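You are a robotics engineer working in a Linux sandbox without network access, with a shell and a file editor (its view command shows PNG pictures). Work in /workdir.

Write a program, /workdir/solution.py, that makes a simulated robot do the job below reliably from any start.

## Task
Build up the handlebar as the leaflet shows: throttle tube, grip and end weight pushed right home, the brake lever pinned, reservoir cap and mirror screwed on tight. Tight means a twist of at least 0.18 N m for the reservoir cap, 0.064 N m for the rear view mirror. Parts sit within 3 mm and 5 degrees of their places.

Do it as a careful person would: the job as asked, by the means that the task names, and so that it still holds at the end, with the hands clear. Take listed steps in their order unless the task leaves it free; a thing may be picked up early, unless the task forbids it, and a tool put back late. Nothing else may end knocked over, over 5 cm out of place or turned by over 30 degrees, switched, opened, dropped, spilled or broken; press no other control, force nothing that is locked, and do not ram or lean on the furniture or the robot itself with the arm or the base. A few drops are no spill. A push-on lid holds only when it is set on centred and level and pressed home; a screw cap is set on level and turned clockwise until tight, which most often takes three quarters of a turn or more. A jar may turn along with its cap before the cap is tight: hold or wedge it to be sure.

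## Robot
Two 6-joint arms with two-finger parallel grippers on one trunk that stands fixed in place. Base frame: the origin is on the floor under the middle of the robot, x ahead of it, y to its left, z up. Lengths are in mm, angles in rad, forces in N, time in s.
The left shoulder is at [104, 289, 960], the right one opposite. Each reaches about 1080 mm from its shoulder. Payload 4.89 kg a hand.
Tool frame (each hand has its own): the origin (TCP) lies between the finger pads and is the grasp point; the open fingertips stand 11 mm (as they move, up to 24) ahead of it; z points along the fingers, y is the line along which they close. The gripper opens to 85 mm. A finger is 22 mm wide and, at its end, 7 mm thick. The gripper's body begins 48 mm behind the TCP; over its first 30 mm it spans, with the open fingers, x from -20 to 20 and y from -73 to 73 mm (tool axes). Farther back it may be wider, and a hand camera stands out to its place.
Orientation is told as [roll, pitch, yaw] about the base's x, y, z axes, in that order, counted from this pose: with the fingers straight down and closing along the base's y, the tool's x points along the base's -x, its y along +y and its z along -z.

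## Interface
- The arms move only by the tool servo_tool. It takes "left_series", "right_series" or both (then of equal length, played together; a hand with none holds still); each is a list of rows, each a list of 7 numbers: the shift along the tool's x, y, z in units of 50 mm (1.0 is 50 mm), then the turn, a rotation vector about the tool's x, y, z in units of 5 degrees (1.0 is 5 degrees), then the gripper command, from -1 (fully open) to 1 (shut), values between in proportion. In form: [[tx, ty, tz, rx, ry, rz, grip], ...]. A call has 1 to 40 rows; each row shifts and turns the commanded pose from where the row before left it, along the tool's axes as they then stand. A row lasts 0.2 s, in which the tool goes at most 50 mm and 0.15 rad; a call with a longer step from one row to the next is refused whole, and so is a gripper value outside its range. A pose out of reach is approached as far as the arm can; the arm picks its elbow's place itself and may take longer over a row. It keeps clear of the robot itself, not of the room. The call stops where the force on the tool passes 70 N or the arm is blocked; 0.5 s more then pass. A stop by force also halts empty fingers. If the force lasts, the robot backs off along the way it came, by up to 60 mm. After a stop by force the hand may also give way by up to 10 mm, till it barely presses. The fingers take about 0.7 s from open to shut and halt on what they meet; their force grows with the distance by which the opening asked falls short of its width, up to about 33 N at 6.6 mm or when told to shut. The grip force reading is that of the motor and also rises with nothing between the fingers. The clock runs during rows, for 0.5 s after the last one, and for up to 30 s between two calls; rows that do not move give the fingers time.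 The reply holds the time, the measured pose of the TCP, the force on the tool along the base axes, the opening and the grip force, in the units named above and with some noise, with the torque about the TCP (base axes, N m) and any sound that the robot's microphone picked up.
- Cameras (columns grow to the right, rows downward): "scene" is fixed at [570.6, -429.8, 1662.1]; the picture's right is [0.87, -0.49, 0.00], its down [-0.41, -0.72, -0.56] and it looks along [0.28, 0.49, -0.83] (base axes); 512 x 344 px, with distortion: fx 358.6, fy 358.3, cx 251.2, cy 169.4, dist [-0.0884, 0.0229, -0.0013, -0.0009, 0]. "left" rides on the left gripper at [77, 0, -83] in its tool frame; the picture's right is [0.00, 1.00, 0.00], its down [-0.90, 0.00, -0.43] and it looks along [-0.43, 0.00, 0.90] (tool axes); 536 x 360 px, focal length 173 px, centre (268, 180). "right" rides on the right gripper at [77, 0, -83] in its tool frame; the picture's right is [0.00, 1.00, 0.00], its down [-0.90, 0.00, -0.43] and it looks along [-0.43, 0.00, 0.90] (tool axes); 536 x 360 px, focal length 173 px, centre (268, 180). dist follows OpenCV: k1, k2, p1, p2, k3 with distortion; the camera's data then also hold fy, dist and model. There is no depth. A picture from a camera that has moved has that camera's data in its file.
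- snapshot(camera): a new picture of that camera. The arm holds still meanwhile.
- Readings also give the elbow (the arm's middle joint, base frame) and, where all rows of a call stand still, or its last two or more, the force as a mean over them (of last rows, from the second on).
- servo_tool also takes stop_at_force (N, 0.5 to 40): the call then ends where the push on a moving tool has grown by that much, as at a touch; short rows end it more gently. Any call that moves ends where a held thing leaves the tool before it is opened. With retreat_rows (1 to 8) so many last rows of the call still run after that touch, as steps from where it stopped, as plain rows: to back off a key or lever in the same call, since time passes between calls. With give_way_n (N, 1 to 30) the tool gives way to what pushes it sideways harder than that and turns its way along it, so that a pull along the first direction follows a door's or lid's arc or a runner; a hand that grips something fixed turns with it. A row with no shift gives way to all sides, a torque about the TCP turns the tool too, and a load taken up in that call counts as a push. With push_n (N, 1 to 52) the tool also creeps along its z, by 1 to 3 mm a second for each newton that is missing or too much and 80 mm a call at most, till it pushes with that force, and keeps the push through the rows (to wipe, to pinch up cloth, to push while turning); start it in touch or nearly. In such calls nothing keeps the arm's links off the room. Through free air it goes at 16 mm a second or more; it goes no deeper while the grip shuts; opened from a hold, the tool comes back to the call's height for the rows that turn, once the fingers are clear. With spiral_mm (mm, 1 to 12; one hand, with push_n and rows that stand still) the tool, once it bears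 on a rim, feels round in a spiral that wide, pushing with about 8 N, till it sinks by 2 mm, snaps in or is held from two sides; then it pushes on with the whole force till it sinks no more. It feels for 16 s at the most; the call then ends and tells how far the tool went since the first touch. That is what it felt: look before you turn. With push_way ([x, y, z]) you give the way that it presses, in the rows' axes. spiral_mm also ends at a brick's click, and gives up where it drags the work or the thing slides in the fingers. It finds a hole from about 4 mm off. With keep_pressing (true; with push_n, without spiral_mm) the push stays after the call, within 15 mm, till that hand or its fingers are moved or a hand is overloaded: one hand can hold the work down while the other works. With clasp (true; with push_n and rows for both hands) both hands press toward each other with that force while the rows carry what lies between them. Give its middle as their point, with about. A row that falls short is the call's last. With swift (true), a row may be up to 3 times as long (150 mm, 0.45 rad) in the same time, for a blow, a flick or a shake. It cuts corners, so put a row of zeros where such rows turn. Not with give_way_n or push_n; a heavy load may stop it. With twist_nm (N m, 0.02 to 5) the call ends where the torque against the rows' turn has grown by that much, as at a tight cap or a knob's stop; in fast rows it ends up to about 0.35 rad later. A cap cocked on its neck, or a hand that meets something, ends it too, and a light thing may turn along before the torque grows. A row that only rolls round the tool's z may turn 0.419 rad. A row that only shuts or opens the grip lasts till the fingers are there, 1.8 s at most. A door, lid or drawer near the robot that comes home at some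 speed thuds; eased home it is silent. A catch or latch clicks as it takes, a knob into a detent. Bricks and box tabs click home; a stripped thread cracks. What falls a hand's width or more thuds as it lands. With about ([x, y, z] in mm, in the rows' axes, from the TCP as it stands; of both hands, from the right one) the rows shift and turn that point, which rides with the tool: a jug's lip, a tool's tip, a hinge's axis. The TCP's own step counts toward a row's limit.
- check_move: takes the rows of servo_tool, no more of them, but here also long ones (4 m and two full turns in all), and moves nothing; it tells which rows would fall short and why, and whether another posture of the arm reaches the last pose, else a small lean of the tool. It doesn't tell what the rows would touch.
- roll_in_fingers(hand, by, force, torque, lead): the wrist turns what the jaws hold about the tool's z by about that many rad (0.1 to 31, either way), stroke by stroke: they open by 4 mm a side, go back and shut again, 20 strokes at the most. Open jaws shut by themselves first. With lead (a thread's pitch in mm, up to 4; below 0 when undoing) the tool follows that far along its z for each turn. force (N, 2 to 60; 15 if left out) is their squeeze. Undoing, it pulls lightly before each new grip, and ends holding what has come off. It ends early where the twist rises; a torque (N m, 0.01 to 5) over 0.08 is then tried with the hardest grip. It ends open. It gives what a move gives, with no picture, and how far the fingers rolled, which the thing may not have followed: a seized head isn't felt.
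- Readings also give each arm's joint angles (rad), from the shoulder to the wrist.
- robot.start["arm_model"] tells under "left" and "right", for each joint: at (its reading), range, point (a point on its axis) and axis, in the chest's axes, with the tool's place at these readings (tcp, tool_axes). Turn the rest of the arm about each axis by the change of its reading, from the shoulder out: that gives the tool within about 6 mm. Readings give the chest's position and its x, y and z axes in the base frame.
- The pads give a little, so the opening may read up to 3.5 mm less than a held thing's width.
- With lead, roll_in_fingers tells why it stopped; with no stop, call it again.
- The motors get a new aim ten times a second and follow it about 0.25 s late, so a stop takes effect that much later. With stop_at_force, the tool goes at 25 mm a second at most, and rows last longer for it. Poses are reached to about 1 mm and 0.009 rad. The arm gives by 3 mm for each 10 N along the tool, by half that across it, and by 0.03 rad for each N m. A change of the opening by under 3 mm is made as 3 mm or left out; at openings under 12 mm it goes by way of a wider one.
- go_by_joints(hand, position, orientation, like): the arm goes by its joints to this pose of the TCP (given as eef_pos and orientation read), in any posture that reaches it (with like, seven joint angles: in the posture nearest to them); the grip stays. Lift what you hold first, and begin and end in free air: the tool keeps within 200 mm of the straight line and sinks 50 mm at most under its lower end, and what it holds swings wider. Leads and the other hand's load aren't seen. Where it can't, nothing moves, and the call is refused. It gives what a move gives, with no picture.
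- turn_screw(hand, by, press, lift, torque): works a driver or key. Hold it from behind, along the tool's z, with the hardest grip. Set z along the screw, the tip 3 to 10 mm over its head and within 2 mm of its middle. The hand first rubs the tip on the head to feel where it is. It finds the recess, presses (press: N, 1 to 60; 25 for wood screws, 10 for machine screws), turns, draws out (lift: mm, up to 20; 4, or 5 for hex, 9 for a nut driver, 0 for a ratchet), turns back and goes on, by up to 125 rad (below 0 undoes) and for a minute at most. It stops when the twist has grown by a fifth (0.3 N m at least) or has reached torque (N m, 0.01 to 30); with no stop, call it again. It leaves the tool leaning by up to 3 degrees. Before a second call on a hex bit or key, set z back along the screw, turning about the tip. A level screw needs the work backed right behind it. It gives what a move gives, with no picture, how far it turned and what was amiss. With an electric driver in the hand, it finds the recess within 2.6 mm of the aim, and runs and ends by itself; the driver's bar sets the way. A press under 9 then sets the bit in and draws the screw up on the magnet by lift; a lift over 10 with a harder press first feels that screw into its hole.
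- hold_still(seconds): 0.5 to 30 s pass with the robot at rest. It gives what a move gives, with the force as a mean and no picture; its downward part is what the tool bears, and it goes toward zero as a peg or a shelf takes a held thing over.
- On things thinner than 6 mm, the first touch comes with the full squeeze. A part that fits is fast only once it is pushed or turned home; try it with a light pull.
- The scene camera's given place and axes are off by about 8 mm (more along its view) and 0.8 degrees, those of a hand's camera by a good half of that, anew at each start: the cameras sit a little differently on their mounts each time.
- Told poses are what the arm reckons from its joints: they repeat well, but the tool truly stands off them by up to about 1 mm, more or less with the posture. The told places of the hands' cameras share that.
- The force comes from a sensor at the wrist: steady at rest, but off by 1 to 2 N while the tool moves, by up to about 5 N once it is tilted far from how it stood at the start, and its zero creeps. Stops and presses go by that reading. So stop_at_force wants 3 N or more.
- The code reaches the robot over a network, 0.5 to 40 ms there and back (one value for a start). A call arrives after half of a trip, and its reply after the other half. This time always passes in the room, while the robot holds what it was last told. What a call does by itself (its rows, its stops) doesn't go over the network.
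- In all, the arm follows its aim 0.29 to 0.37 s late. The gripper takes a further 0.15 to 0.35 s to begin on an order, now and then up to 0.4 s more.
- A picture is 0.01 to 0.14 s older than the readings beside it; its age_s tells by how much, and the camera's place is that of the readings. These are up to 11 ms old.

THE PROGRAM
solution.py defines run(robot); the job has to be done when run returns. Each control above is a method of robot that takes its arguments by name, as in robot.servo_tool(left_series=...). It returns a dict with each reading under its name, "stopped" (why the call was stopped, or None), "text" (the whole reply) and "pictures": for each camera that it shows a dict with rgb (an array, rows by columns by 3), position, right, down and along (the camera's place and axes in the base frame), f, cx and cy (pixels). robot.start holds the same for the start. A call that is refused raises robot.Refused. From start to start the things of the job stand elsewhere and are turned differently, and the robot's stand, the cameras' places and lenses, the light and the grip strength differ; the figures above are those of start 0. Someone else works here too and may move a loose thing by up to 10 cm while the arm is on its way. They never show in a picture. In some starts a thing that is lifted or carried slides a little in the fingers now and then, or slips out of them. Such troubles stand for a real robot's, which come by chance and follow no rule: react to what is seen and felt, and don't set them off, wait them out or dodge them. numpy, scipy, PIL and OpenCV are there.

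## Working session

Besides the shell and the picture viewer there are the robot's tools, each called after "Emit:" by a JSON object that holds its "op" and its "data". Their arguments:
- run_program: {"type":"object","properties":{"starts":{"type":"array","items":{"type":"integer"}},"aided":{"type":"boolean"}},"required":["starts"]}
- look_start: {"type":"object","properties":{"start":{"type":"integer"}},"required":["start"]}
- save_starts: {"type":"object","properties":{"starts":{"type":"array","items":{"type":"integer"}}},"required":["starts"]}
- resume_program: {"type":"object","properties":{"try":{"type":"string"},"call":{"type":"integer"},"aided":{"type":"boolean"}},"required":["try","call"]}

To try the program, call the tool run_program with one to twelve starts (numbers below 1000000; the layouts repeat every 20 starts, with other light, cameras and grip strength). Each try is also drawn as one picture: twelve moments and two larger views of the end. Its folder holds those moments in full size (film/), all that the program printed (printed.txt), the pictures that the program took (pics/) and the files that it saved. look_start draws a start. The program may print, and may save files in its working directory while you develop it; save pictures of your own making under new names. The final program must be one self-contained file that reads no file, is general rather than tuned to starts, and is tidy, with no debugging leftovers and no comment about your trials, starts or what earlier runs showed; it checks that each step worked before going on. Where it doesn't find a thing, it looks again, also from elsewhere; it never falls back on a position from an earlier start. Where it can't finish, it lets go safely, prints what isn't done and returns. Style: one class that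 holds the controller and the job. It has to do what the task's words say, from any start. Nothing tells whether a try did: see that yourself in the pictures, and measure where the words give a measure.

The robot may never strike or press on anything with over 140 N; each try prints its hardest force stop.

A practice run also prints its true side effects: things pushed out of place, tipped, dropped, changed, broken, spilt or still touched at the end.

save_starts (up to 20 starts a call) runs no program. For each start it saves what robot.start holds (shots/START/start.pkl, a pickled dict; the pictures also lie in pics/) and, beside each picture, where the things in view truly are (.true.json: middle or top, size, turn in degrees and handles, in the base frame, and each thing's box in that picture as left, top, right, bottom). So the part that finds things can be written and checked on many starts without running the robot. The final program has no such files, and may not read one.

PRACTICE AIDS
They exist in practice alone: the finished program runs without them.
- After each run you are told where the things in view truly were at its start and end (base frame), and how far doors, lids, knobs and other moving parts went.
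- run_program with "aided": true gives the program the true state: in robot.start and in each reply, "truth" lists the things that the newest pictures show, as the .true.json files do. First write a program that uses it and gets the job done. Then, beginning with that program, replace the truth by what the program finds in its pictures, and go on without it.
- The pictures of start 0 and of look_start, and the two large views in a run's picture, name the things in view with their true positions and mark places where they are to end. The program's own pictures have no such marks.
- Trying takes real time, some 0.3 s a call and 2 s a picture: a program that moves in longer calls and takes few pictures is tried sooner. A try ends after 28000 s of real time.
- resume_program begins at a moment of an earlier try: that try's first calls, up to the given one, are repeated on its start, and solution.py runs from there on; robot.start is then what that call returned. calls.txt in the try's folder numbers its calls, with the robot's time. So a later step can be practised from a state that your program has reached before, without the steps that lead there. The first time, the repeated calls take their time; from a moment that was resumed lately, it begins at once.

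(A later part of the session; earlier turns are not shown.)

View /workdir/v/a.png

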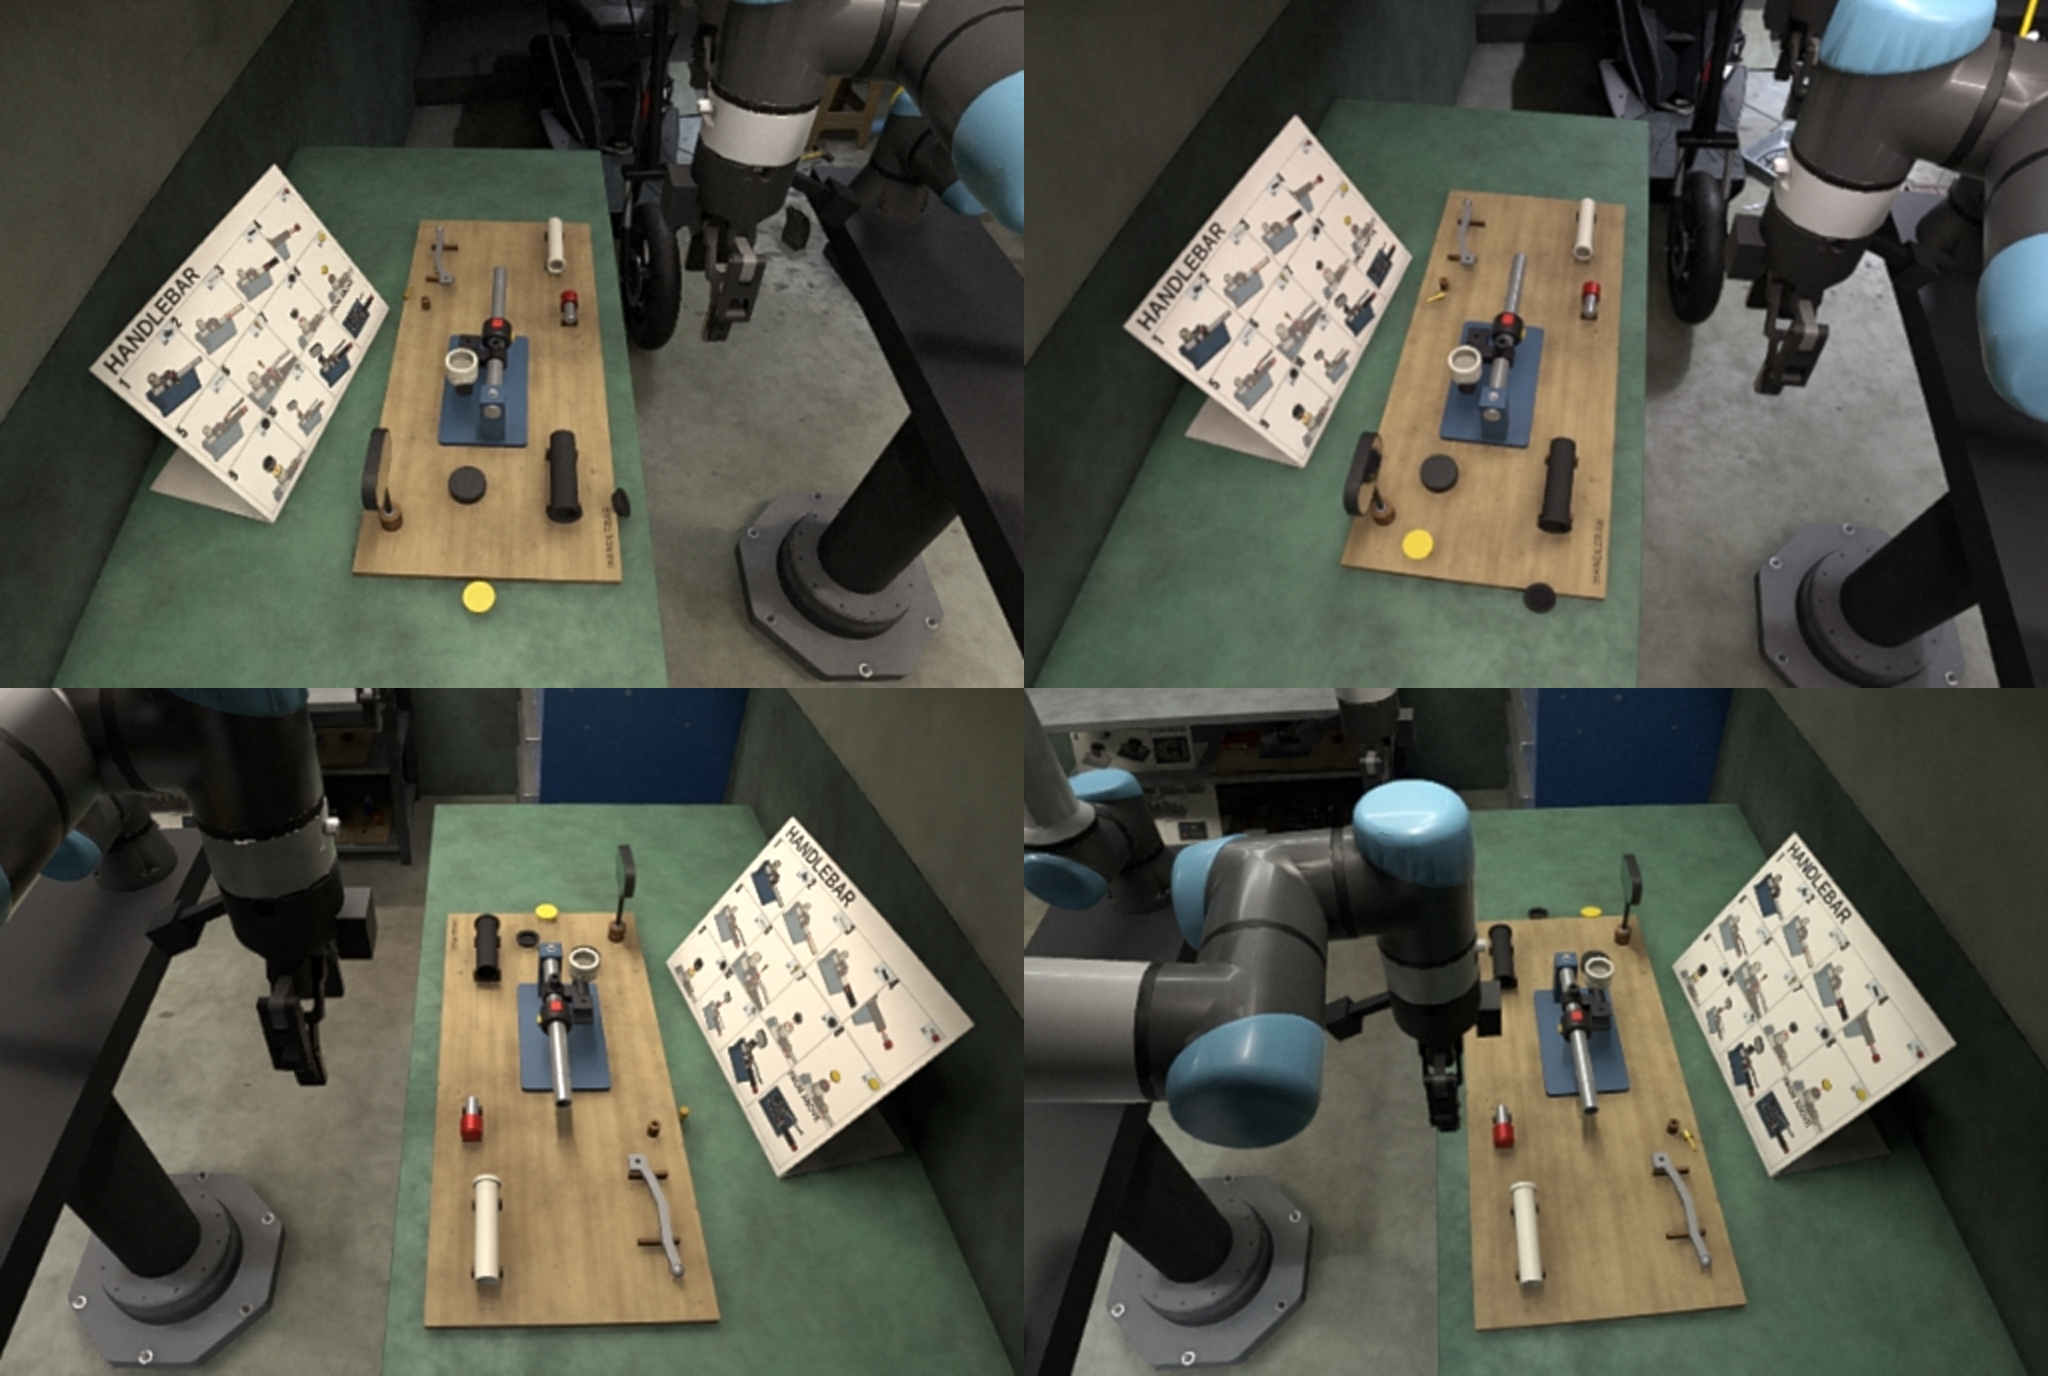

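```bash
cd /workdir; mkdir -p dev; cat > dev/base.py <<'E'
import numpy as np, cv2, pickle, time
from scipy.spatial.transform import Rotation as Rot

R0 = np.diag([-1.0, 1.0, -1.0])
def unit(v):
    v = np.asarray(v, float); return v / np.linalg.norm(v)
def rpy(r=0, p=0, y=0):
    return Rot.from_euler('xyz', [r, p, y], degrees=True).as_matrix() @ R0
def frame(z, x):
    z = unit(z); x = unit(np.asarray(x, float) - z * np.dot(x, z)); return np.column_stack([x, np.cross(z, x), z])
CAM = np.array([77.0, 0, -83]); CAMA = unit([-0.431, 0, 0.9024]); CAMD = unit([-0.9024, 0, -0.431])
def campose(pos, along, down):
    a = unit(along); d = unit(np.asarray(down, float) - a * np.dot(down, a))
    C = np.column_stack([np.cross(d, a), d, a]); T = np.column_stack([[0, 1, 0], CAMD, CAMA])
    R = C @ T.T
    return np.asarray(pos, float) - R @ CAM, R

class Dev:
    def __init__(s, robot):
        s.r = robot; s.last = robot.start; s.grip = {'left': -1.0, 'right': -1.0}; s.n = 0
        s.rd = dict(robot.start)
    def upd(s, o):
        s.last = o; s.rd.update({k: v for k, v in o.items() if k != 'pictures'}); return o
    def pose(s, h):
        return np.array(s.rd[h + '_eef_pos'], float), Rot.from_euler('xyz', s.rd[h + '_orientation']).as_matrix() @ R0
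    def F(s, h): return np.array(s.rd[h + '_contact_force'])
    def rows(s, h, p1, R1, step=45, ang=0.14, start=None):
        p0, Ra = start if start is not None else s.pose(h)
        if R1 is None: R1 = Ra
        rv = Rot.from_matrix(Ra.T @ R1).as_rotvec(); d = np.asarray(p1, float) - p0
        n = max(1, int(np.ceil(max(np.linalg.norm(d) / step, np.linalg.norm(rv) / ang))))
        out = []
        for i in range(n):
            Ri = Ra @ Rot.from_rotvec(rv * i / n).as_matrix()
            out.append([*(Ri.T @ d / n / 50), *(np.degrees(rv / n) / 5), s.grip[h]])
        return [[float(x) for x in r] for r in out]
    def servo(s, h, rows, **k):
        return s.upd(s.r.servo_tool(**{h + '_series': rows}, **k))
    def move(s, h, p, R=None, step=45, ang=0.14, v=True, **k):
        rows = s.rows(h, p, R, step, ang)
        for i in range(0, len(rows), 40):
            o = s.servo(h, rows[i:i + 40], **k)
            if o['stopped']: break
        q, Q = s.pose(h)
        if v: print(f"move {h} t={o['time_s']} to {np.round(p,1)} err {np.round(q-p,1)} rot {np.round(Rot.from_matrix(Q@(Q if R is None else R).T).as_rotvec(degrees=True),2)} F {s.F(h)} M {s.rd[h+'_moment']} w {s.rd[h+'_grip_width']} stop {o['stopped']}")
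        return o
    def width(s, h, w, n=1):
        s.grip[h] = float(np.clip(1 - 2 * w / 85.0, -1, 1))
        o = s.servo(h, [[0, 0, 0, 0, 0, 0, s.grip[h]]] * n)
        print('grip', h, w, s.rd[h + '_grip_width'], s.rd[h + '_finger_force'], s.F(h), o['time_s'])
        return o
    def snap(s, c, name=None):
        o = s.upd(s.r.snapshot(camera=c)); p = dict(o['pictures'][c])
        if c != 'scene': p['tcp'], p['R'] = s.pose(c); p['w'] = s.rd[c + '_grip_width']
        p['truth'] = o.get('truth')
        s.n += 1
        if name: pickle.dump(p, open(f'{name}.pkl', 'wb'))
        return p
    def look(s, h, pos, target, down, name=None):
        p, R = campose(pos, np.asarray(target, float) - pos, down)
        s.move(h, p, R); return s.snap(h, name)
E
cat > dev/e1.py <<'E'
def run(robot):
    d = Dev(robot)
    print([m for m in dir(robot) if not m.startswith('_')])
    print(robot.start.get('truth'))
    p, R = d.pose('left'); d.move('left', [560, 480, 1100], rpy())
    print(d.last['text']); print(d.last.keys(), d.last['pictures'].keys())
    # leaflet
    d.move('right', [750, -30, 1100], rpy())
    for i, (pos, tg) in enumerate([([830, -30, 1080], [1080, -30, 850]), ([900, -30, 1050], [1080, -30, 880])]):
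        d.look('right', np.array(pos, float), tg, [1, 0, 1], f'leaf{i}')
    d.move('right', [820, -30, 1000], rpy()); d.snap('right', 'top0')
    print(d.last['text'])
    d.move('right', [820, 30, 930], rpy()); d.snap('right', 'top1')
    d.snap('scene', 'scene')
E
cat > mk.sh <<'E'
#!/bin/bash
cd /workdir; cat dev/base.py dev/$1.py > solution.py
E
chmod +x mk.sh; ./mk.sh e1
```

```text
(no output)
```

Emit:
{"op": "run_program", "data": {"starts": [9], "aided": true}}

```text
start 9: the program ran to its end; ended at 10 s after 11 calls; force stops 0; side effects: none; picture: runs/003_start9/film.png
truly, at the start (base frame, mm): throttle tube middle [709.0, -288.0, 782.0], turned -39.0 degrees; rubber grip middle [709.0, 200.0, 786.0], turned -119.0 degrees; bar end weight middle [689.0, -126.0, 776.0], turned -93.0 degrees; brake lever middle [911.0, -265.0, 770.0], turned -90.0 degrees; pivot pin middle [974.0, -115.0, 756.0], turned -118.0 degrees; rubber diaphragm middle [777.0, 249.0, 760.0], turned -164.0 degrees; diaphragm plate middle [813.0, 320.0, 759.0], turned 178.0 degrees; reservoir cap middle [869.0, 195.0, 763.0], turned -90.0 degrees; rear view mirror middle [929.0, 265.0, 835.0], turned -90.0 degrees
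truly, at the end (base frame, mm): throttle tube middle [709.0, -288.0, 782.0], turned -39.0 degrees; rubber grip middle [709.0, 200.0, 786.0], turned -119.0 degrees; bar end weight middle [689.0, -126.0, 776.0], turned -93.0 degrees; brake lever middle [911.0, -265.0, 770.0], turned -90.0 degrees; pivot pin middle [974.0, -115.0, 756.0], turned -118.0 degrees; rubber diaphragm middle [777.0, 249.0, 760.0], turned -164.0 degrees; diaphragm plate middle [813.0, 320.0, 759.0], turned 178.0 degrees; reservoir cap middle [869.0, 195.0, 763.0], turned -90.0 degrees; rear view mirror middle [929.0, 265.0, 835.0], turned -90.0 degrees; handlebar middle [819.0, -4.0, 812.0], turned -90.0 degrees; handlebar board middle [804.0, -30.0, 761.0], turned -90.0 degrees; handlebar leaflet middle [1142.0, 18.0, 873.0], turned -79.0 degrees
plate', 'centre': [813.0, 320.0, 759.0], 'size': [38.0, 38.0, 11.0], 'yaw': 178.0, 'tilt': 0, 'foot_top_z': [754.0, 765.0]}, {'name': 'reservoir cap', 'centre': [869.0, 195.0, 763.0], 'size': [50.0, 50.0, 18.0], 'yaw': -90.0, 'tilt': 0, 'foot_top_z': [754.0, 772.0]}, {'name': 'rear view mirror', 'centre': [929.0, 265.0, 835.0], 'size': [96.0, 16.0, 161.0], 'yaw': -90.0, 'tilt': 0, 'foot_top_z': [755.0, 916.0]}]
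move left t=1.7 to [ 560  480 1100] err [0.5 0.5 0.7] rot [-0.17  0.   -0.11] F [ 0.2 -0.3  0.1] M [0.07, 0.02, 0.02] w 85.1 stop None
time_s: 1.7
left_eef_pos: [560.5, 480.5, 1100.7]
left_orientation: [-0.003, 0.0, -0.002]
left_contact_force: [0.2, -0.3, 0.1]
left_moment: [0.07, 0.02, 0.02]
left_grip_width: 85.1
left_finger_force: 0.1
left_joint angles: [-0.391, -0.009, 0.0, 1.688, 1.677, 1.567, -0.393]
left_elbow: [58.9, 411.9, 1385.0]
right_eef_pos: [586.2, -294.9, 1137.6]
right_orientation: [0.0, 0.0, -0.002]
right_contact_force: [0.2, 0.2, 0.2]
right_moment: [-0.02, 0.02, 0.0]
right_grip_width: 85.1
right_finger_force: 0.1
right_joint angles: [-0.017, 0.075, 0.0, 1.506, 1.581, 1.571, -0.016]
right_elbow: [92.0, -414.1, 1383.8]
left joints allow a turn about the tool's z of: [2.618, -3.316]
chest position: [-0.1, -0.0, 959.9]
chest axes: [[1.0, 0.0001, 0.0], [-0.0001, 1.0, 0.0], [0.0, 0.0, 1.0]]
dict_keys(['stopped', 'text', 'time_s', 'left_eef_pos', 'left_orientation', 'left_contact_force', 'left_moment', 'left_grip_width', 'left_finger_force', 'left_joint angles', 'left_elbow', 'right_eef_pos', 'right_orientation', 'right_contact_force', 'right_moment', 'right_grip_width', 'right_finger_force', 'right_joint angles', 'right_elbow', "left joints allow a turn about the tool's z of", 'chest position', 'chest axes', 'truth', 'pictures']) dict_keys([])
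move right t=4.0 to [ 750  -30 1100] err [-0.8  1.2 -0.3] rot [-0.06  0.   -0.11] F [-0.2  0.3 -0.1] M [-0.04, -0.04, 0.01] w 85.1 stop None
move right t=5.9 to [ 932.4  -30.  1031.6] err [ 0.3 -0.2 -0. ] rot [0.   0.26 0.  ] F [0.2 0.1 0.5] M [-0.04, 0.04, -0.02] w 85.1 stop None
move right t=6.8 to [1001.7  -30.  1000.3] err [-61.6  -1.3  27. ] rot [ 0.21 -1.01  0.08] F [-0.3 -0.2  0. ] M [0.01, -0.05, -0.01] w 85.1 stop None
move right t=8.2 to [ 820  -30 1000] err [0.1 0.5 0.4] rot [ 0.11 -0.29  0.06] F [-0.3  0.5  0.1] M [-0.06, -0.02, 0.01] w 85.1 stop None
taken
move right t=9.7 to [820  30 930] err [-0.7 -0.3 -0.9] rot [-0.23  0.29  0.12] F [ 0.   0.  -0.3] M [0.0, 0.0, 0.01] w 85.1 stop None
```

```bash
cd /workdir; ls -R runs/003_start9; cat runs/003_start9/calls.txt | cut -c1-200; head -c 600 runs/003_start9/printed.txt; cat > show.py <<'E'
import sys,pickle,cv2,numpy as np
# show.py out scale cols files...
out,sc,cols=sys.argv[1],float(sys.argv[2]),int(sys.argv[3]); ims=[]
for f in sys.argv[4:]:
    crop=None
    if '@' in f: f,c=f.split('@'); crop=[int(x) for x in c.split(',')]
    im=pickle.load(open(f,'rb'))['rgb'][:,:,::-1] if f.endswith('pkl') else cv2.imread(f)
    if crop: im=im[crop[1]:crop[3],crop[0]:crop[2]]
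    ims.append(cv2.resize(im,None,fx=sc,fy=sc,interpolation=cv2.INTER_CUBIC if sc>=1 else cv2.INTER_AREA))
H=max(i.shape[0] for i in ims);W=max(i.shape[1] for i in ims)
ims=[np.pad(i,((0,H-i.shape[0]),(0,W-i.shape[1]),(0,0))) for i in ims]
while len(ims)%cols: ims.append(np.zeros_like(ims[0]))
cv2.imwrite(out,np.vstack([np.hstack(ims[i:i+cols]) for i in range(0,len(ims),cols)]))
E
D=$(dirname $(find runs/003_start9 -name leaf0.pkl)); python3 show.py v/a.png 1.8 2 $D/leaf0.pkl $D/leaf1.pkl $D/top0.pkl $D/top1.pkl
```

```text
runs/003_start9:
calls.txt
film
film.png
leaf0.pkl
leaf1.pkl
pics
printed.txt
scene.pkl
solution.py
top0.pkl
top1.pkl

runs/003_start9/film:
00_0s.png
01_0s.png
02_6s.png
03_6s.png
04_6s.png
05_6s.png
06_10s.png
07_10s.png
08_10s.png
09_10s.png
10_10s.png
11_10s.png

runs/003_start9/pics:
000_left.json
000_left.png
000_right.json
000_right.png
000_scene.json
000_scene.png
005_right.json
005_right.png
007_right.json
007_right.png
009_right.json
009_right.png
011_right.json
011_right.png
012_scene.json
012_scene.png
1 1.7 s servo_tool
2 4.0 s servo_tool
3 5.9 s servo_tool
4 5.9 s snapshot
5 6.8 s servo_tool
6 6.9 s snapshot
7 8.2 s servo_tool
8 8.2 s snapshot
9 9.7 s servo_tool
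10 9.7 s snapshot
11 9.7 s snapshot
['Refused', 'start']
[{'name': 'throttle tube', 'centre': [709.0, -288.0, 782.0], 'size': [34.0, 34.0, 125.0], 'yaw': -39.0, 'tilt': 90, 'foot_top_z': [765.0, 799.0]}, {'name': 'rubber grip', 'centre': [709.0, 200.0, 786.0], 'size': [44.0, 44.0, 119.0], 'yaw': -119.0, 'tilt': 90, 'foot_top_z': [764.0, 808.0]}, {'name': 'bar end weight', 'centre': [689.0, -126.0, 776.0], 'size': [30.0, 30.0, 60.0], 'yaw': -93.0, 'tilt': 90, 'foot_top_z': [761.0, 791.0]}, {'name': 'brake lever', 'centre': [911.0, -265.0, 770.0], 'size': [162.0, 46.0, 16.0], 'yaw': -90.0, 'tilt': 0, 'foot_top_z': [762.0, 778.0]},
```

View /workdir/v/a.png

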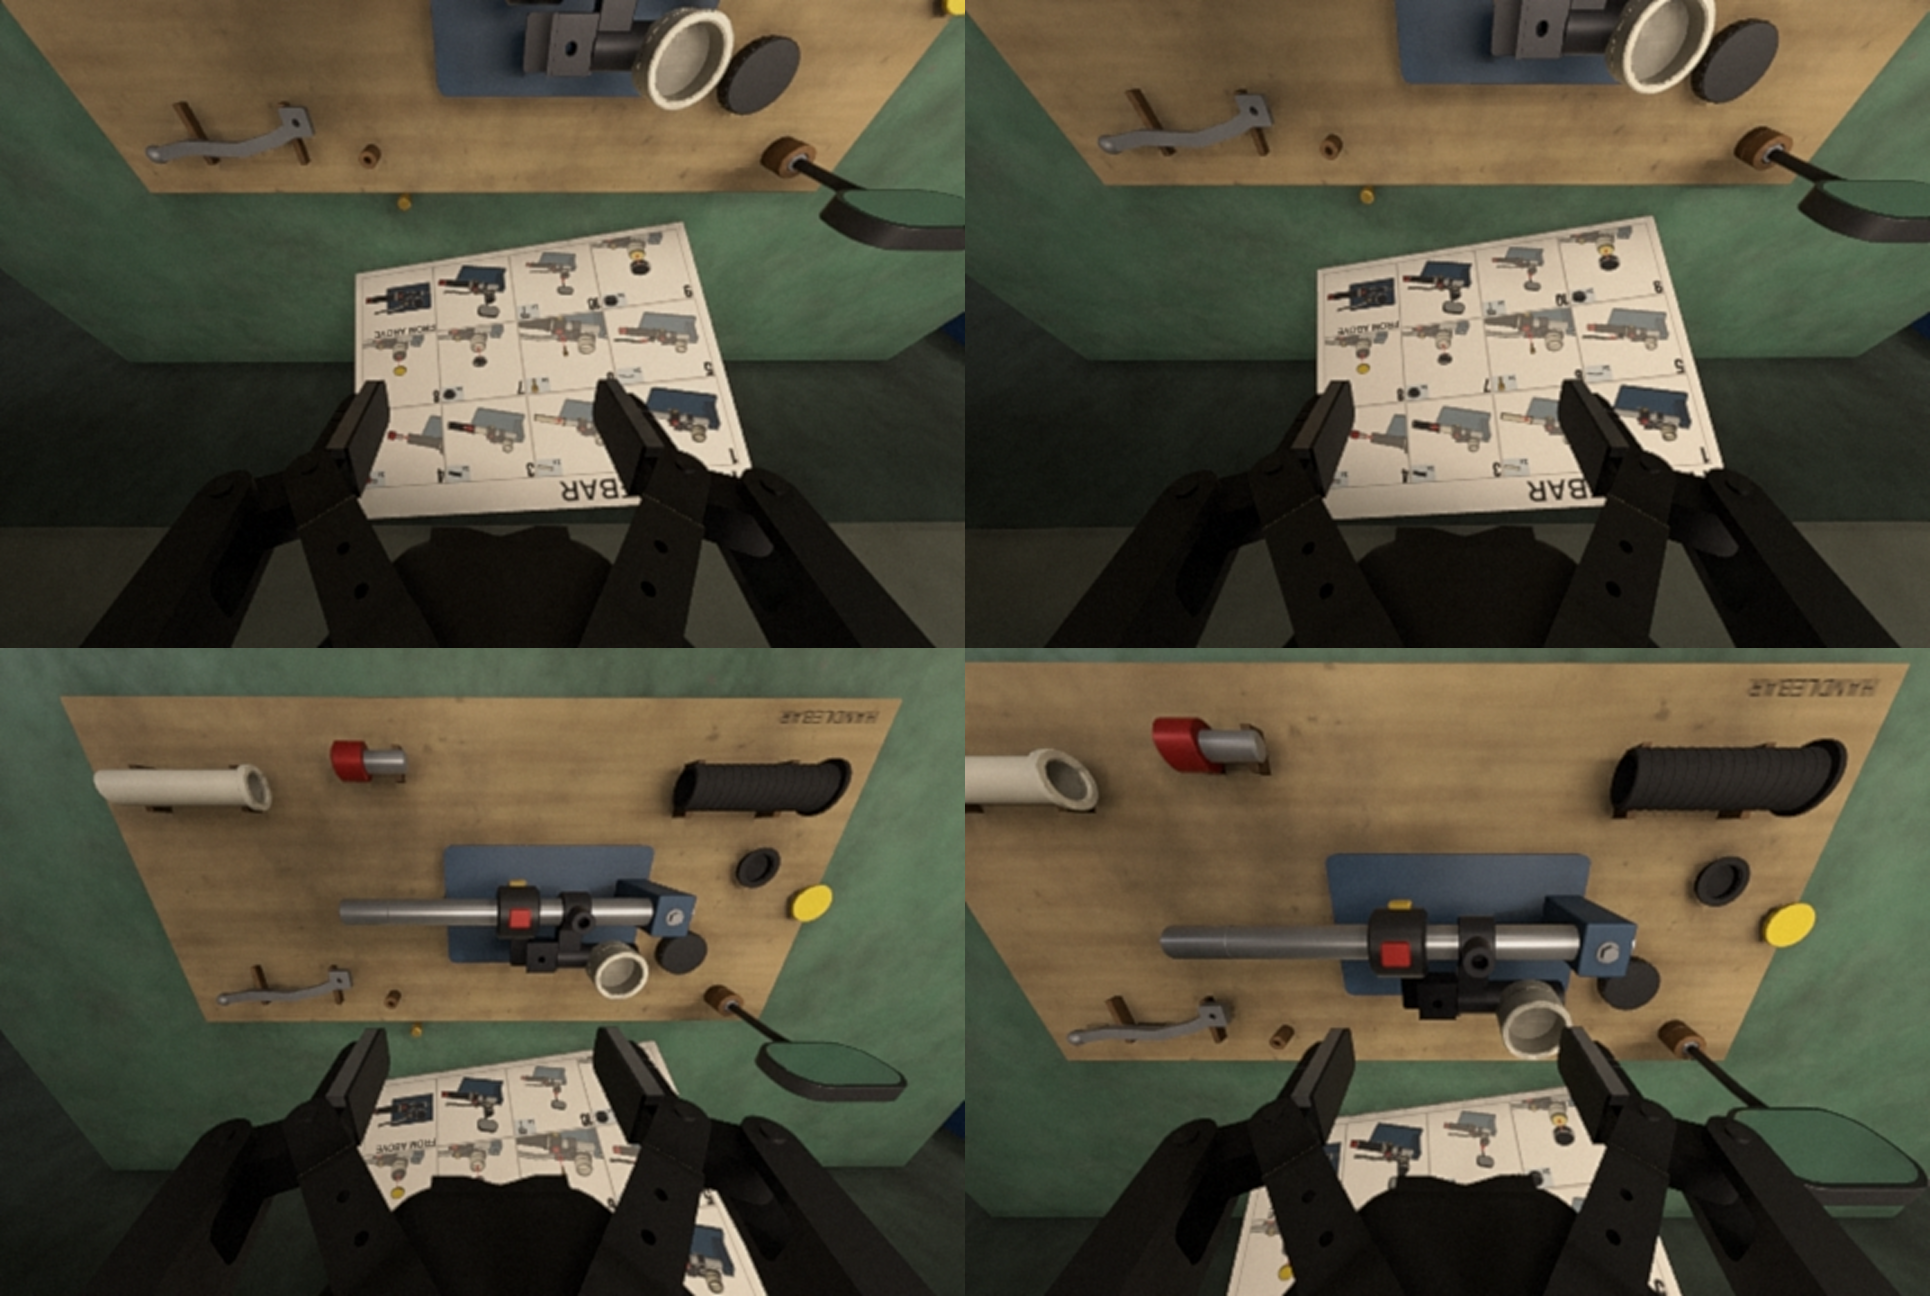

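View /workdir/runs/003_start9/film.png

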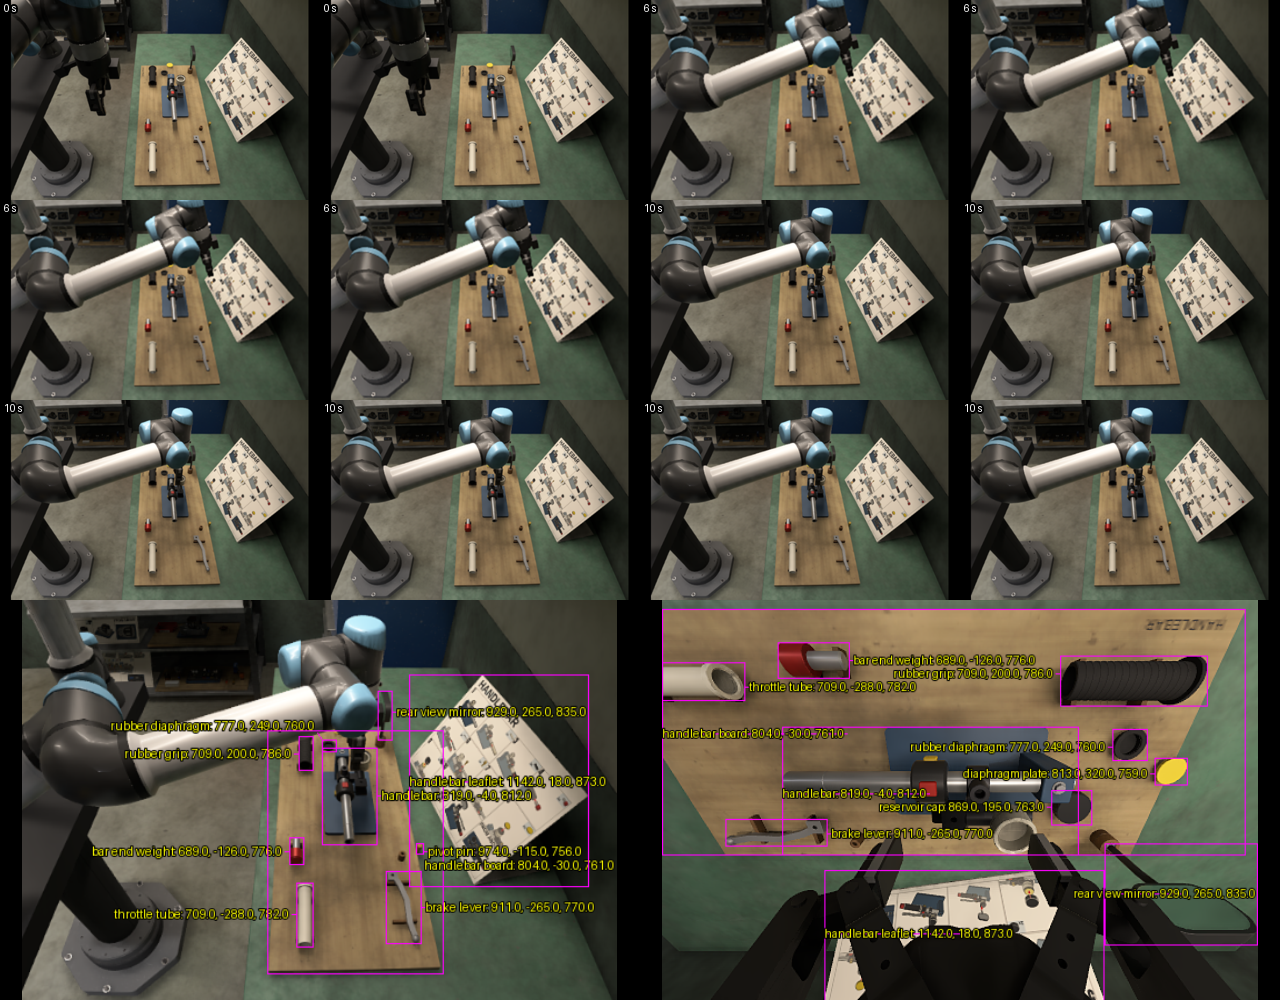

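```bash
cd /workdir; cat > dev/kin.py <<'E'
class Kin:
    def __init__(s, start, h):
        m = start['arm_model'][h]; idx = [0, 1, 3, 4, 5, 6]; s.idx = idx
        C = np.array(start['chest axes']).T; c = np.array(start['chest position'])
        s.q0 = np.array(m['at'])[idx]; s.P = np.array(m['point'])[idx] @ C.T + c
        s.A = np.array([unit(a) for a in np.array(m['axis'])[idx]]) @ C.T
        s.tcp = C @ np.array(m['tcp']) + c; s.Rt = C @ np.array(m['tool_axes']).T; s.lim = np.array(m['range'])[idx]
    def fk(s, q):
        R = np.eye(3); t = np.zeros(3); P = []; A = []
        for i in range(6):
            P.append(R @ s.P[i] + t); A.append(R @ s.A[i])
            Ri = cv2.Rodrigues(s.A[i] * (q[i] - s.q0[i]))[0]
            t = t + R @ (s.P[i] - Ri @ s.P[i]); R = R @ Ri
        return R @ s.tcp + t, R @ s.Rt, np.array(P), np.array(A)
    def ik(s, p, R, q):
        q = np.array(q, float)
        for it in range(60):
            t, Rt, P, A = s.fk(q)
            e = np.r_[(p - t) / 300, cv2.Rodrigues(R @ Rt.T)[0].ravel()]
            if np.linalg.norm(e) < 1e-4: return q, True
            J = np.vstack([np.cross(A, t - P).T / 300, A.T])
            dq = J.T @ np.linalg.solve(J @ J.T + 1e-4 * np.eye(6), e)
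            q = np.clip(q + dq * min(1, 0.4 / np.abs(dq).max()), s.lim[:, 0], s.lim[:, 1])
        return q, False
E
cat > t1.py <<'E'
exec(open('dev/base.py').read()); exec(open('dev/kin.py').read())
np.set_printoptions(precision=2,suppress=True,linewidth=150)
st=pickle.load(open('shots/9/start.pkl','rb'))
for h in ['left','right']:
    k=Kin(st,h); print(k.fk(k.q0)[2]); print(k.lim)
for nm,p in [('bar end',[804,-210,835]),('tube',[709,-288,782]),('grip',[709,200,786]),('lever',[911,-265,770]),('fork',[850,10,850]),('res',[860,75,880]),('cap',[869,195,763]),('mirror',[929,240,900]),('boss',[804,40,1010]),('pin',[974,-115,765])]:
  for dy in [-100,0,100,200]:
    out=[]
    for h in ['left','right']:
        k=Kin(st,h); r=None
        sh=k.P[0]; pp=np.array(p,float)+[0,dy,0]; u=unit((pp-sh)*[1,1,0])
        for tilt in range(0,70,5):
            R=Rot.from_rotvec(np.cross(u,[0,0,1])*np.radians(tilt)).as_matrix()@R0
            q,ok=k.ik(pp,R,k.q0)
            if ok: r=(tilt,round(float(q[2]),2));break
        out.append(r)
    print(nm,dy,out)
E
python3 t1.py
```

```text
[[  60.07  419.88  959.9 ]
 [  58.61  281.88  959.9 ]
 [  75.37  412.67 1384.6 ]
 [ 467.36  408.61 1384.9 ]
 [ 466.01  281.61 1384.9 ]
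 [ 566.01  280.57 1284.8 ]]
[[-2.97  2.97]
 [-1.66  1.95]
 [ 0.03  2.86]
 [-1.15  4.76]
 [-2.97  2.97]
 [-3.05  3.05]]
[[  59.73 -420.12  959.9 ]
 [  62.09 -282.12  959.9 ]
 [  91.83 -413.64 1383.7 ]
 [ 483.83 -420.29 1379.5 ]
 [ 485.98 -293.29 1379.5 ]
 [ 585.98 -295.03 1279.5 ]]
[[-2.97  2.97]
 [-1.66  1.95]
 [ 0.03  2.86]
 [-1.15  4.76]
 [-2.97  2.97]
 [-3.05  3.05]]
bar end -100 [(35, 0.24), (0, 1.3)]
bar end 0 [(15, 0.27), (0, 1.21)]
bar end 100 [(0, 0.22), (0, 1.06)]
bar end 200 [(0, 0.77), (0, 0.83)]
tube -100 [(35, 0.33), (0, 1.7)]
tube 0 [(10, 0.24), (0, 1.66)]
tube 100 [(0, 0.59), (0, 1.56)]
tube 200 [(0, 1.01), (0, 1.42)]
grip -100 [(0, 1.44), (0, 0.96)]
grip 0 [(0, 1.58), (0, 0.51)]
grip 100 [(0, 1.67), (15, 0.4)]
grip 200 [(0, 1.7), (35, 0.12)]
lever -100 [None, (0, 0.85)]
lever 0 [None, (0, 0.77)]
lever 100 [(30, 0.13), (0, 0.6)]
lever 200 [(15, 0.25), (0, 0.17)]
fork -100 [(10, 0.44), (0, 0.77)]
fork 0 [(0, 0.51), (0, 0.4)]
fork 100 [(0, 0.82), (10, 0.29)]
fork 200 [(0, 0.99), (25, 0.25)]
res -100 [(5, 0.42), (0, 0.42)]
res 0 [(0, 0.62), (10, 0.37)]
res 100 [(0, 0.85), (25, 0.41)]
res 200 [(0, 0.98), (45, 0.3)]
cap -100 [(0, 0.73), (10, 0.28)]
cap 0 [(0, 0.93), (25, 0.18)]
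cap 100 [(0, 1.04), None]
cap 200 [(0, 1.09), None]
mirror -100 [(5, 0.4), (35, 0.31)]
mirror 0 [(0, 0.43), None]
mirror 100 [(0, 0.57), None]
mirror 200 [(0, 0.6), None]
boss -100 [(5, 0.34), (0, 0.66)]
boss 0 [(0, 0.6), (5, 0.46)]
boss 100 [(0, 0.86), (15, 0.35)]
boss 200 [(0, 1.01), (30, 0.35)]
pin -100 [None, (5, 0.31)]
pin 0 [(45, 0.22), (10, 0.18)]
pin 100 [(25, 0.28), (20, 0.19)]
pin 200 [(15, 0.35), (35, 0.13)]
```

```bash
cd /workdir; cat > dev/e2.py <<'E'
def run(robot):
    d = Dev(robot)
    d.move('left', [560, 480, 1100], rpy())
    d.move('right', [800, -30, 1050], rpy())
    for i, (pos, tg) in enumerate([([920, -90, 980], [1100, -70, 860]),([930, -60, 900], [1060, -50, 790])]):
        d.look('right', np.array(pos, float), tg, [0, 0, 1], f'leaf{i}')
    d.move('right', [820, -30, 1000], rpy())
    # handlebar views
    d.move('right', [830, 10, 915], rpy()); d.snap('right', 'h0')
    d.move('right', [830, -100, 915], rpy(0,0,90)); d.snap('right', 'h1')
    d.move('right', [870, -60, 850], rpy(0,0,90)); d.snap('right', 'h2')
    d.move('right', [870, -70, 830], rpy(0,-30,90)); d.snap('right', 'h3')
    d.move('right', [880, -200, 900], rpy(0,0,90))
    d.move('right', [804, -200, 840], rpy(0,-30,90)); d.snap('right', 'h4')
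    d.move('right', [850, -260, 900], rpy(0,0,0))
    d.move('right', [930, -250, 815], rpy(0,0,0)); d.snap('right', 'l0')
    d.move('right', [930, -120, 815], rpy(0,-15,0)); d.snap('right', 'l1')
    d.move('right', [900, -260, 900], rpy(0,0,0))
    d.move('right', [740, -260, 850], rpy(0,0,0)); d.snap('right', 't0')
    d.move('right', [710, -126, 830], rpy(0,0,0)); d.snap('right', 'w0')
    d.move('right', [600, -300, 1000], rpy(0,0,0))
    d.move('left', [740, 200, 1000], rpy(0,0,0))
    d.move('left', [740, 200, 850], rpy(0,0,0)); d.snap('left', 'g0')
    d.move('left', [820, 280, 810], rpy(0,0,0)); d.snap('left', 'd0')
    d.move('left', [820, 280, 850], rpy(0,-45,0)); d.snap('left', 'm0')
    d.move('left', [800, 230, 950], rpy(0,0,0))
    d.move('left', [880, 70, 920], rpy(0,0,-90)); d.snap('left', 'h5')
    d.move('left', [870, 60, 915], rpy(0,0,0)); d.snap('left', 'h6')
E
./mk.sh e2
```

```text
(no output)
```

Emit:
{"op": "run_program", "data": {"starts": [9], "aided": true}}

```text
start 9: the program ran to its end; ended at 47 s after 41 calls; force stops 0; side effects: none; picture: runs/004_start9/film.png
truly, at the start (base frame, mm): throttle tube middle [709.0, -288.0, 782.0], turned -39.0 degrees; rubber grip middle [709.0, 200.0, 786.0], turned -119.0 degrees; bar end weight middle [689.0, -126.0, 776.0], turned -93.0 degrees; brake lever middle [911.0, -265.0, 770.0], turned -90.0 degrees; pivot pin middle [974.0, -115.0, 756.0], turned -118.0 degrees; rubber diaphragm middle [777.0, 249.0, 760.0], turned -164.0 degrees; diaphragm plate middle [813.0, 320.0, 759.0], turned 178.0 degrees; reservoir cap middle [869.0, 195.0, 763.0], turned -90.0 degrees; rear view mirror middle [929.0, 265.0, 835.0], turned -90.0 degrees
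truly, at the end (base frame, mm): throttle tube middle [709.0, -288.0, 782.0], turned -33.0 degrees; rubber grip middle [709.0, 200.0, 786.0], turned -121.0 degrees; bar end weight middle [689.0, -126.0, 776.0], turned -92.0 degrees; brake lever middle [911.0, -265.0, 770.0], turned -90.0 degrees; pivot pin middle [974.0, -115.0, 756.0], turned -118.0 degrees; rubber diaphragm middle [777.0, 249.0, 760.0], turned -164.0 degrees; diaphragm plate middle [813.0, 320.0, 759.0], turned 178.0 degrees; reservoir cap middle [869.0, 195.0, 763.0], turned -90.0 degrees; rear view mirror middle [929.0, 265.0, 835.0], turned -90.0 degrees; handlebar middle [819.0, -4.0, 812.0], turned -90.0 degrees; handlebar board middle [804.0, -30.0, 761.0], turned -90.0 degrees; handlebar leaflet middle [1142.0, 18.0, 873.0], turned -79.0 degrees
, 0.04, 0.01] w 85.1 stop None
move right t=14.5 to [870 -60 850] err [-0.7 -0.4  0.7] rot [-0.11  0.11 -0.1 ] F [-0.1 -0.1  0.2] M [0.02, -0.03, 0.0] w 85.1 stop None
move right t=16.1 to [870 -70 830] err [ 1.   0.  -0.8] rot [ 0.02 -0.1  -0.05] F [2.5 3.7 0.9] M [-0.39, 0.0, -0.09] w 84.9 stop None
move right t=17.6 to [ 880 -200  900] err [ 0.3  1.1 -0.4] rot [0.29 0.11 0.07] F [-0.6  0.1 -0.3] M [-0.04, -0.08, 0.01] w 85.1 stop None
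move right t=19.1 to [ 804 -200  840] err [ 0.1 -1.2  0.4] rot [-0.55 -0.15  0.1 ] F [-0.7  2.6  1.3] M [-0.39, -0.1, -0.07] w 85.1 stop None
move right t=22.3 to [ 850 -260  900] err [-0.5  0.  -0.8] rot [0.4  0.23 0.11] F [0.1 0.4 0. ] M [-0.06, 0.02, 0.0] w 85.1 stop None
move right t=23.7 to [ 930 -250  815] err [ 0.5 -0.4  0.2] rot [-0.06 -0.17  0.17] F [-0.3  0.1  0.6] M [-0.03, -0.05, 0.0] w 85.1 stop None
move right t=25.1 to [ 930 -120  815] err [0.7 0.2 0. ] rot [-0.11  0.16 -0.26] F [ 0.2 -0.3  0.6] M [0.04, 0.05, -0.01] w 85.1 stop None
move right t=26.6 to [ 900 -260  900] err [-0.3 -0.4  0.4] rot [ 0.11 -0.4  -0.17] F [0.1 0.  0.2] M [-0.01, 0.04, -0.01] w 85.1 stop None
move right t=28.1 to [ 740 -260  850] err [ 0.  -0.4  0.4] rot [ 0.11  0.11 -0.11] F [0.1 0.2 0.4] M [-0.02, 0.03, 0.0] w 85.1 stop None
move right t=29.7 to [ 710 -126  830] err [-0.3  0.3  0.1] rot [-0.12  0.29  0.29] F [-0.2  0.1 -0.1] M [-0.01, -0.04, 0.0] w 85.1 stop None
move right t=31.6 to [ 600 -300 1000] err [-1.2  0.8 -0.4] rot [ 0.17 -0.29  0.  ] F [0.1 0.  0.1] M [0.0, 0.02, -0.01] w 85.1 stop None
move left t=34.1 to [ 740  200 1000] err [-0.1 -0.1 -0.3] rot [ 0.11  0.11 -0.17] F [0.3 0.3 0. ] M [-0.02, 0.04, 0.02] w 85.1 stop None
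move left t=35.6 to [740 200 850] err [ 0.8 -0.3  0.6] rot [ 0.    0.11 -0.11] F [ 0.  -0.1  0. ] M [0.03, 0.0, 0.02] w 85.1 stop None
move left t=36.9 to [820 280 810] err [-0.5  0.7 -0.1] rot [-0.11 -0.23  0.29] F [-0.2 -0.3 -0.1] M [0.06, -0.05, 0.01] w 85.1 stop None
move left t=38.9 to [820 280 850] err [-0.3  0.7 -0.4] rot [-0.    0.02  0.17] F [ 1.1 -0.5 -0.4] M [-0.05, 0.08, 0.12] w 85.1 stop None
move left t=40.8 to [800 230 950] err [-0.4 -0.4 -0.3] rot [ 0.17 -0.23 -0.11] F [ 0.3  0.3 -0.2] M [-0.03, 0.04, 0.01] w 85.1 stop None
move left t=44.0 to [880  70 920] err [-0.1 -0.4  1.2] rot [-0.11  0.23 -0.01] F [0.2 0.3 0.5] M [-0.05, 0.05, 0.02] w 85.1 stop None
move left t=47.1 to [870  60 915] err [ 0.2  0.6 -0.7] rot [-0.23 -0.    0.17] F [0.6 0.2 0. ] M [0.0, 0.08, 0.01] w 85.1 stop None
```

```bash
cd /workdir; D=runs/004_start9; python3 - <<'E'
import pickle,cv2,numpy as np
ims=[]
for n in ['leaf0','leaf1']:
    im=pickle.load(open(f'runs/004_start9/{n}.pkl','rb'))['rgb'][::-1,::-1,::-1]
    ims.append(cv2.resize(im[40:,60:476],None,fx=2.4,fy=2.4,interpolation=cv2.INTER_CUBIC))
cv2.imwrite('v/a.png',np.hstack(ims))
E
python3 show.py v/b.png 1.8 2 $D/h0.pkl $D/h1.pkl $D/h2.pkl $D/h3.pkl
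```

```text
(no output)
```

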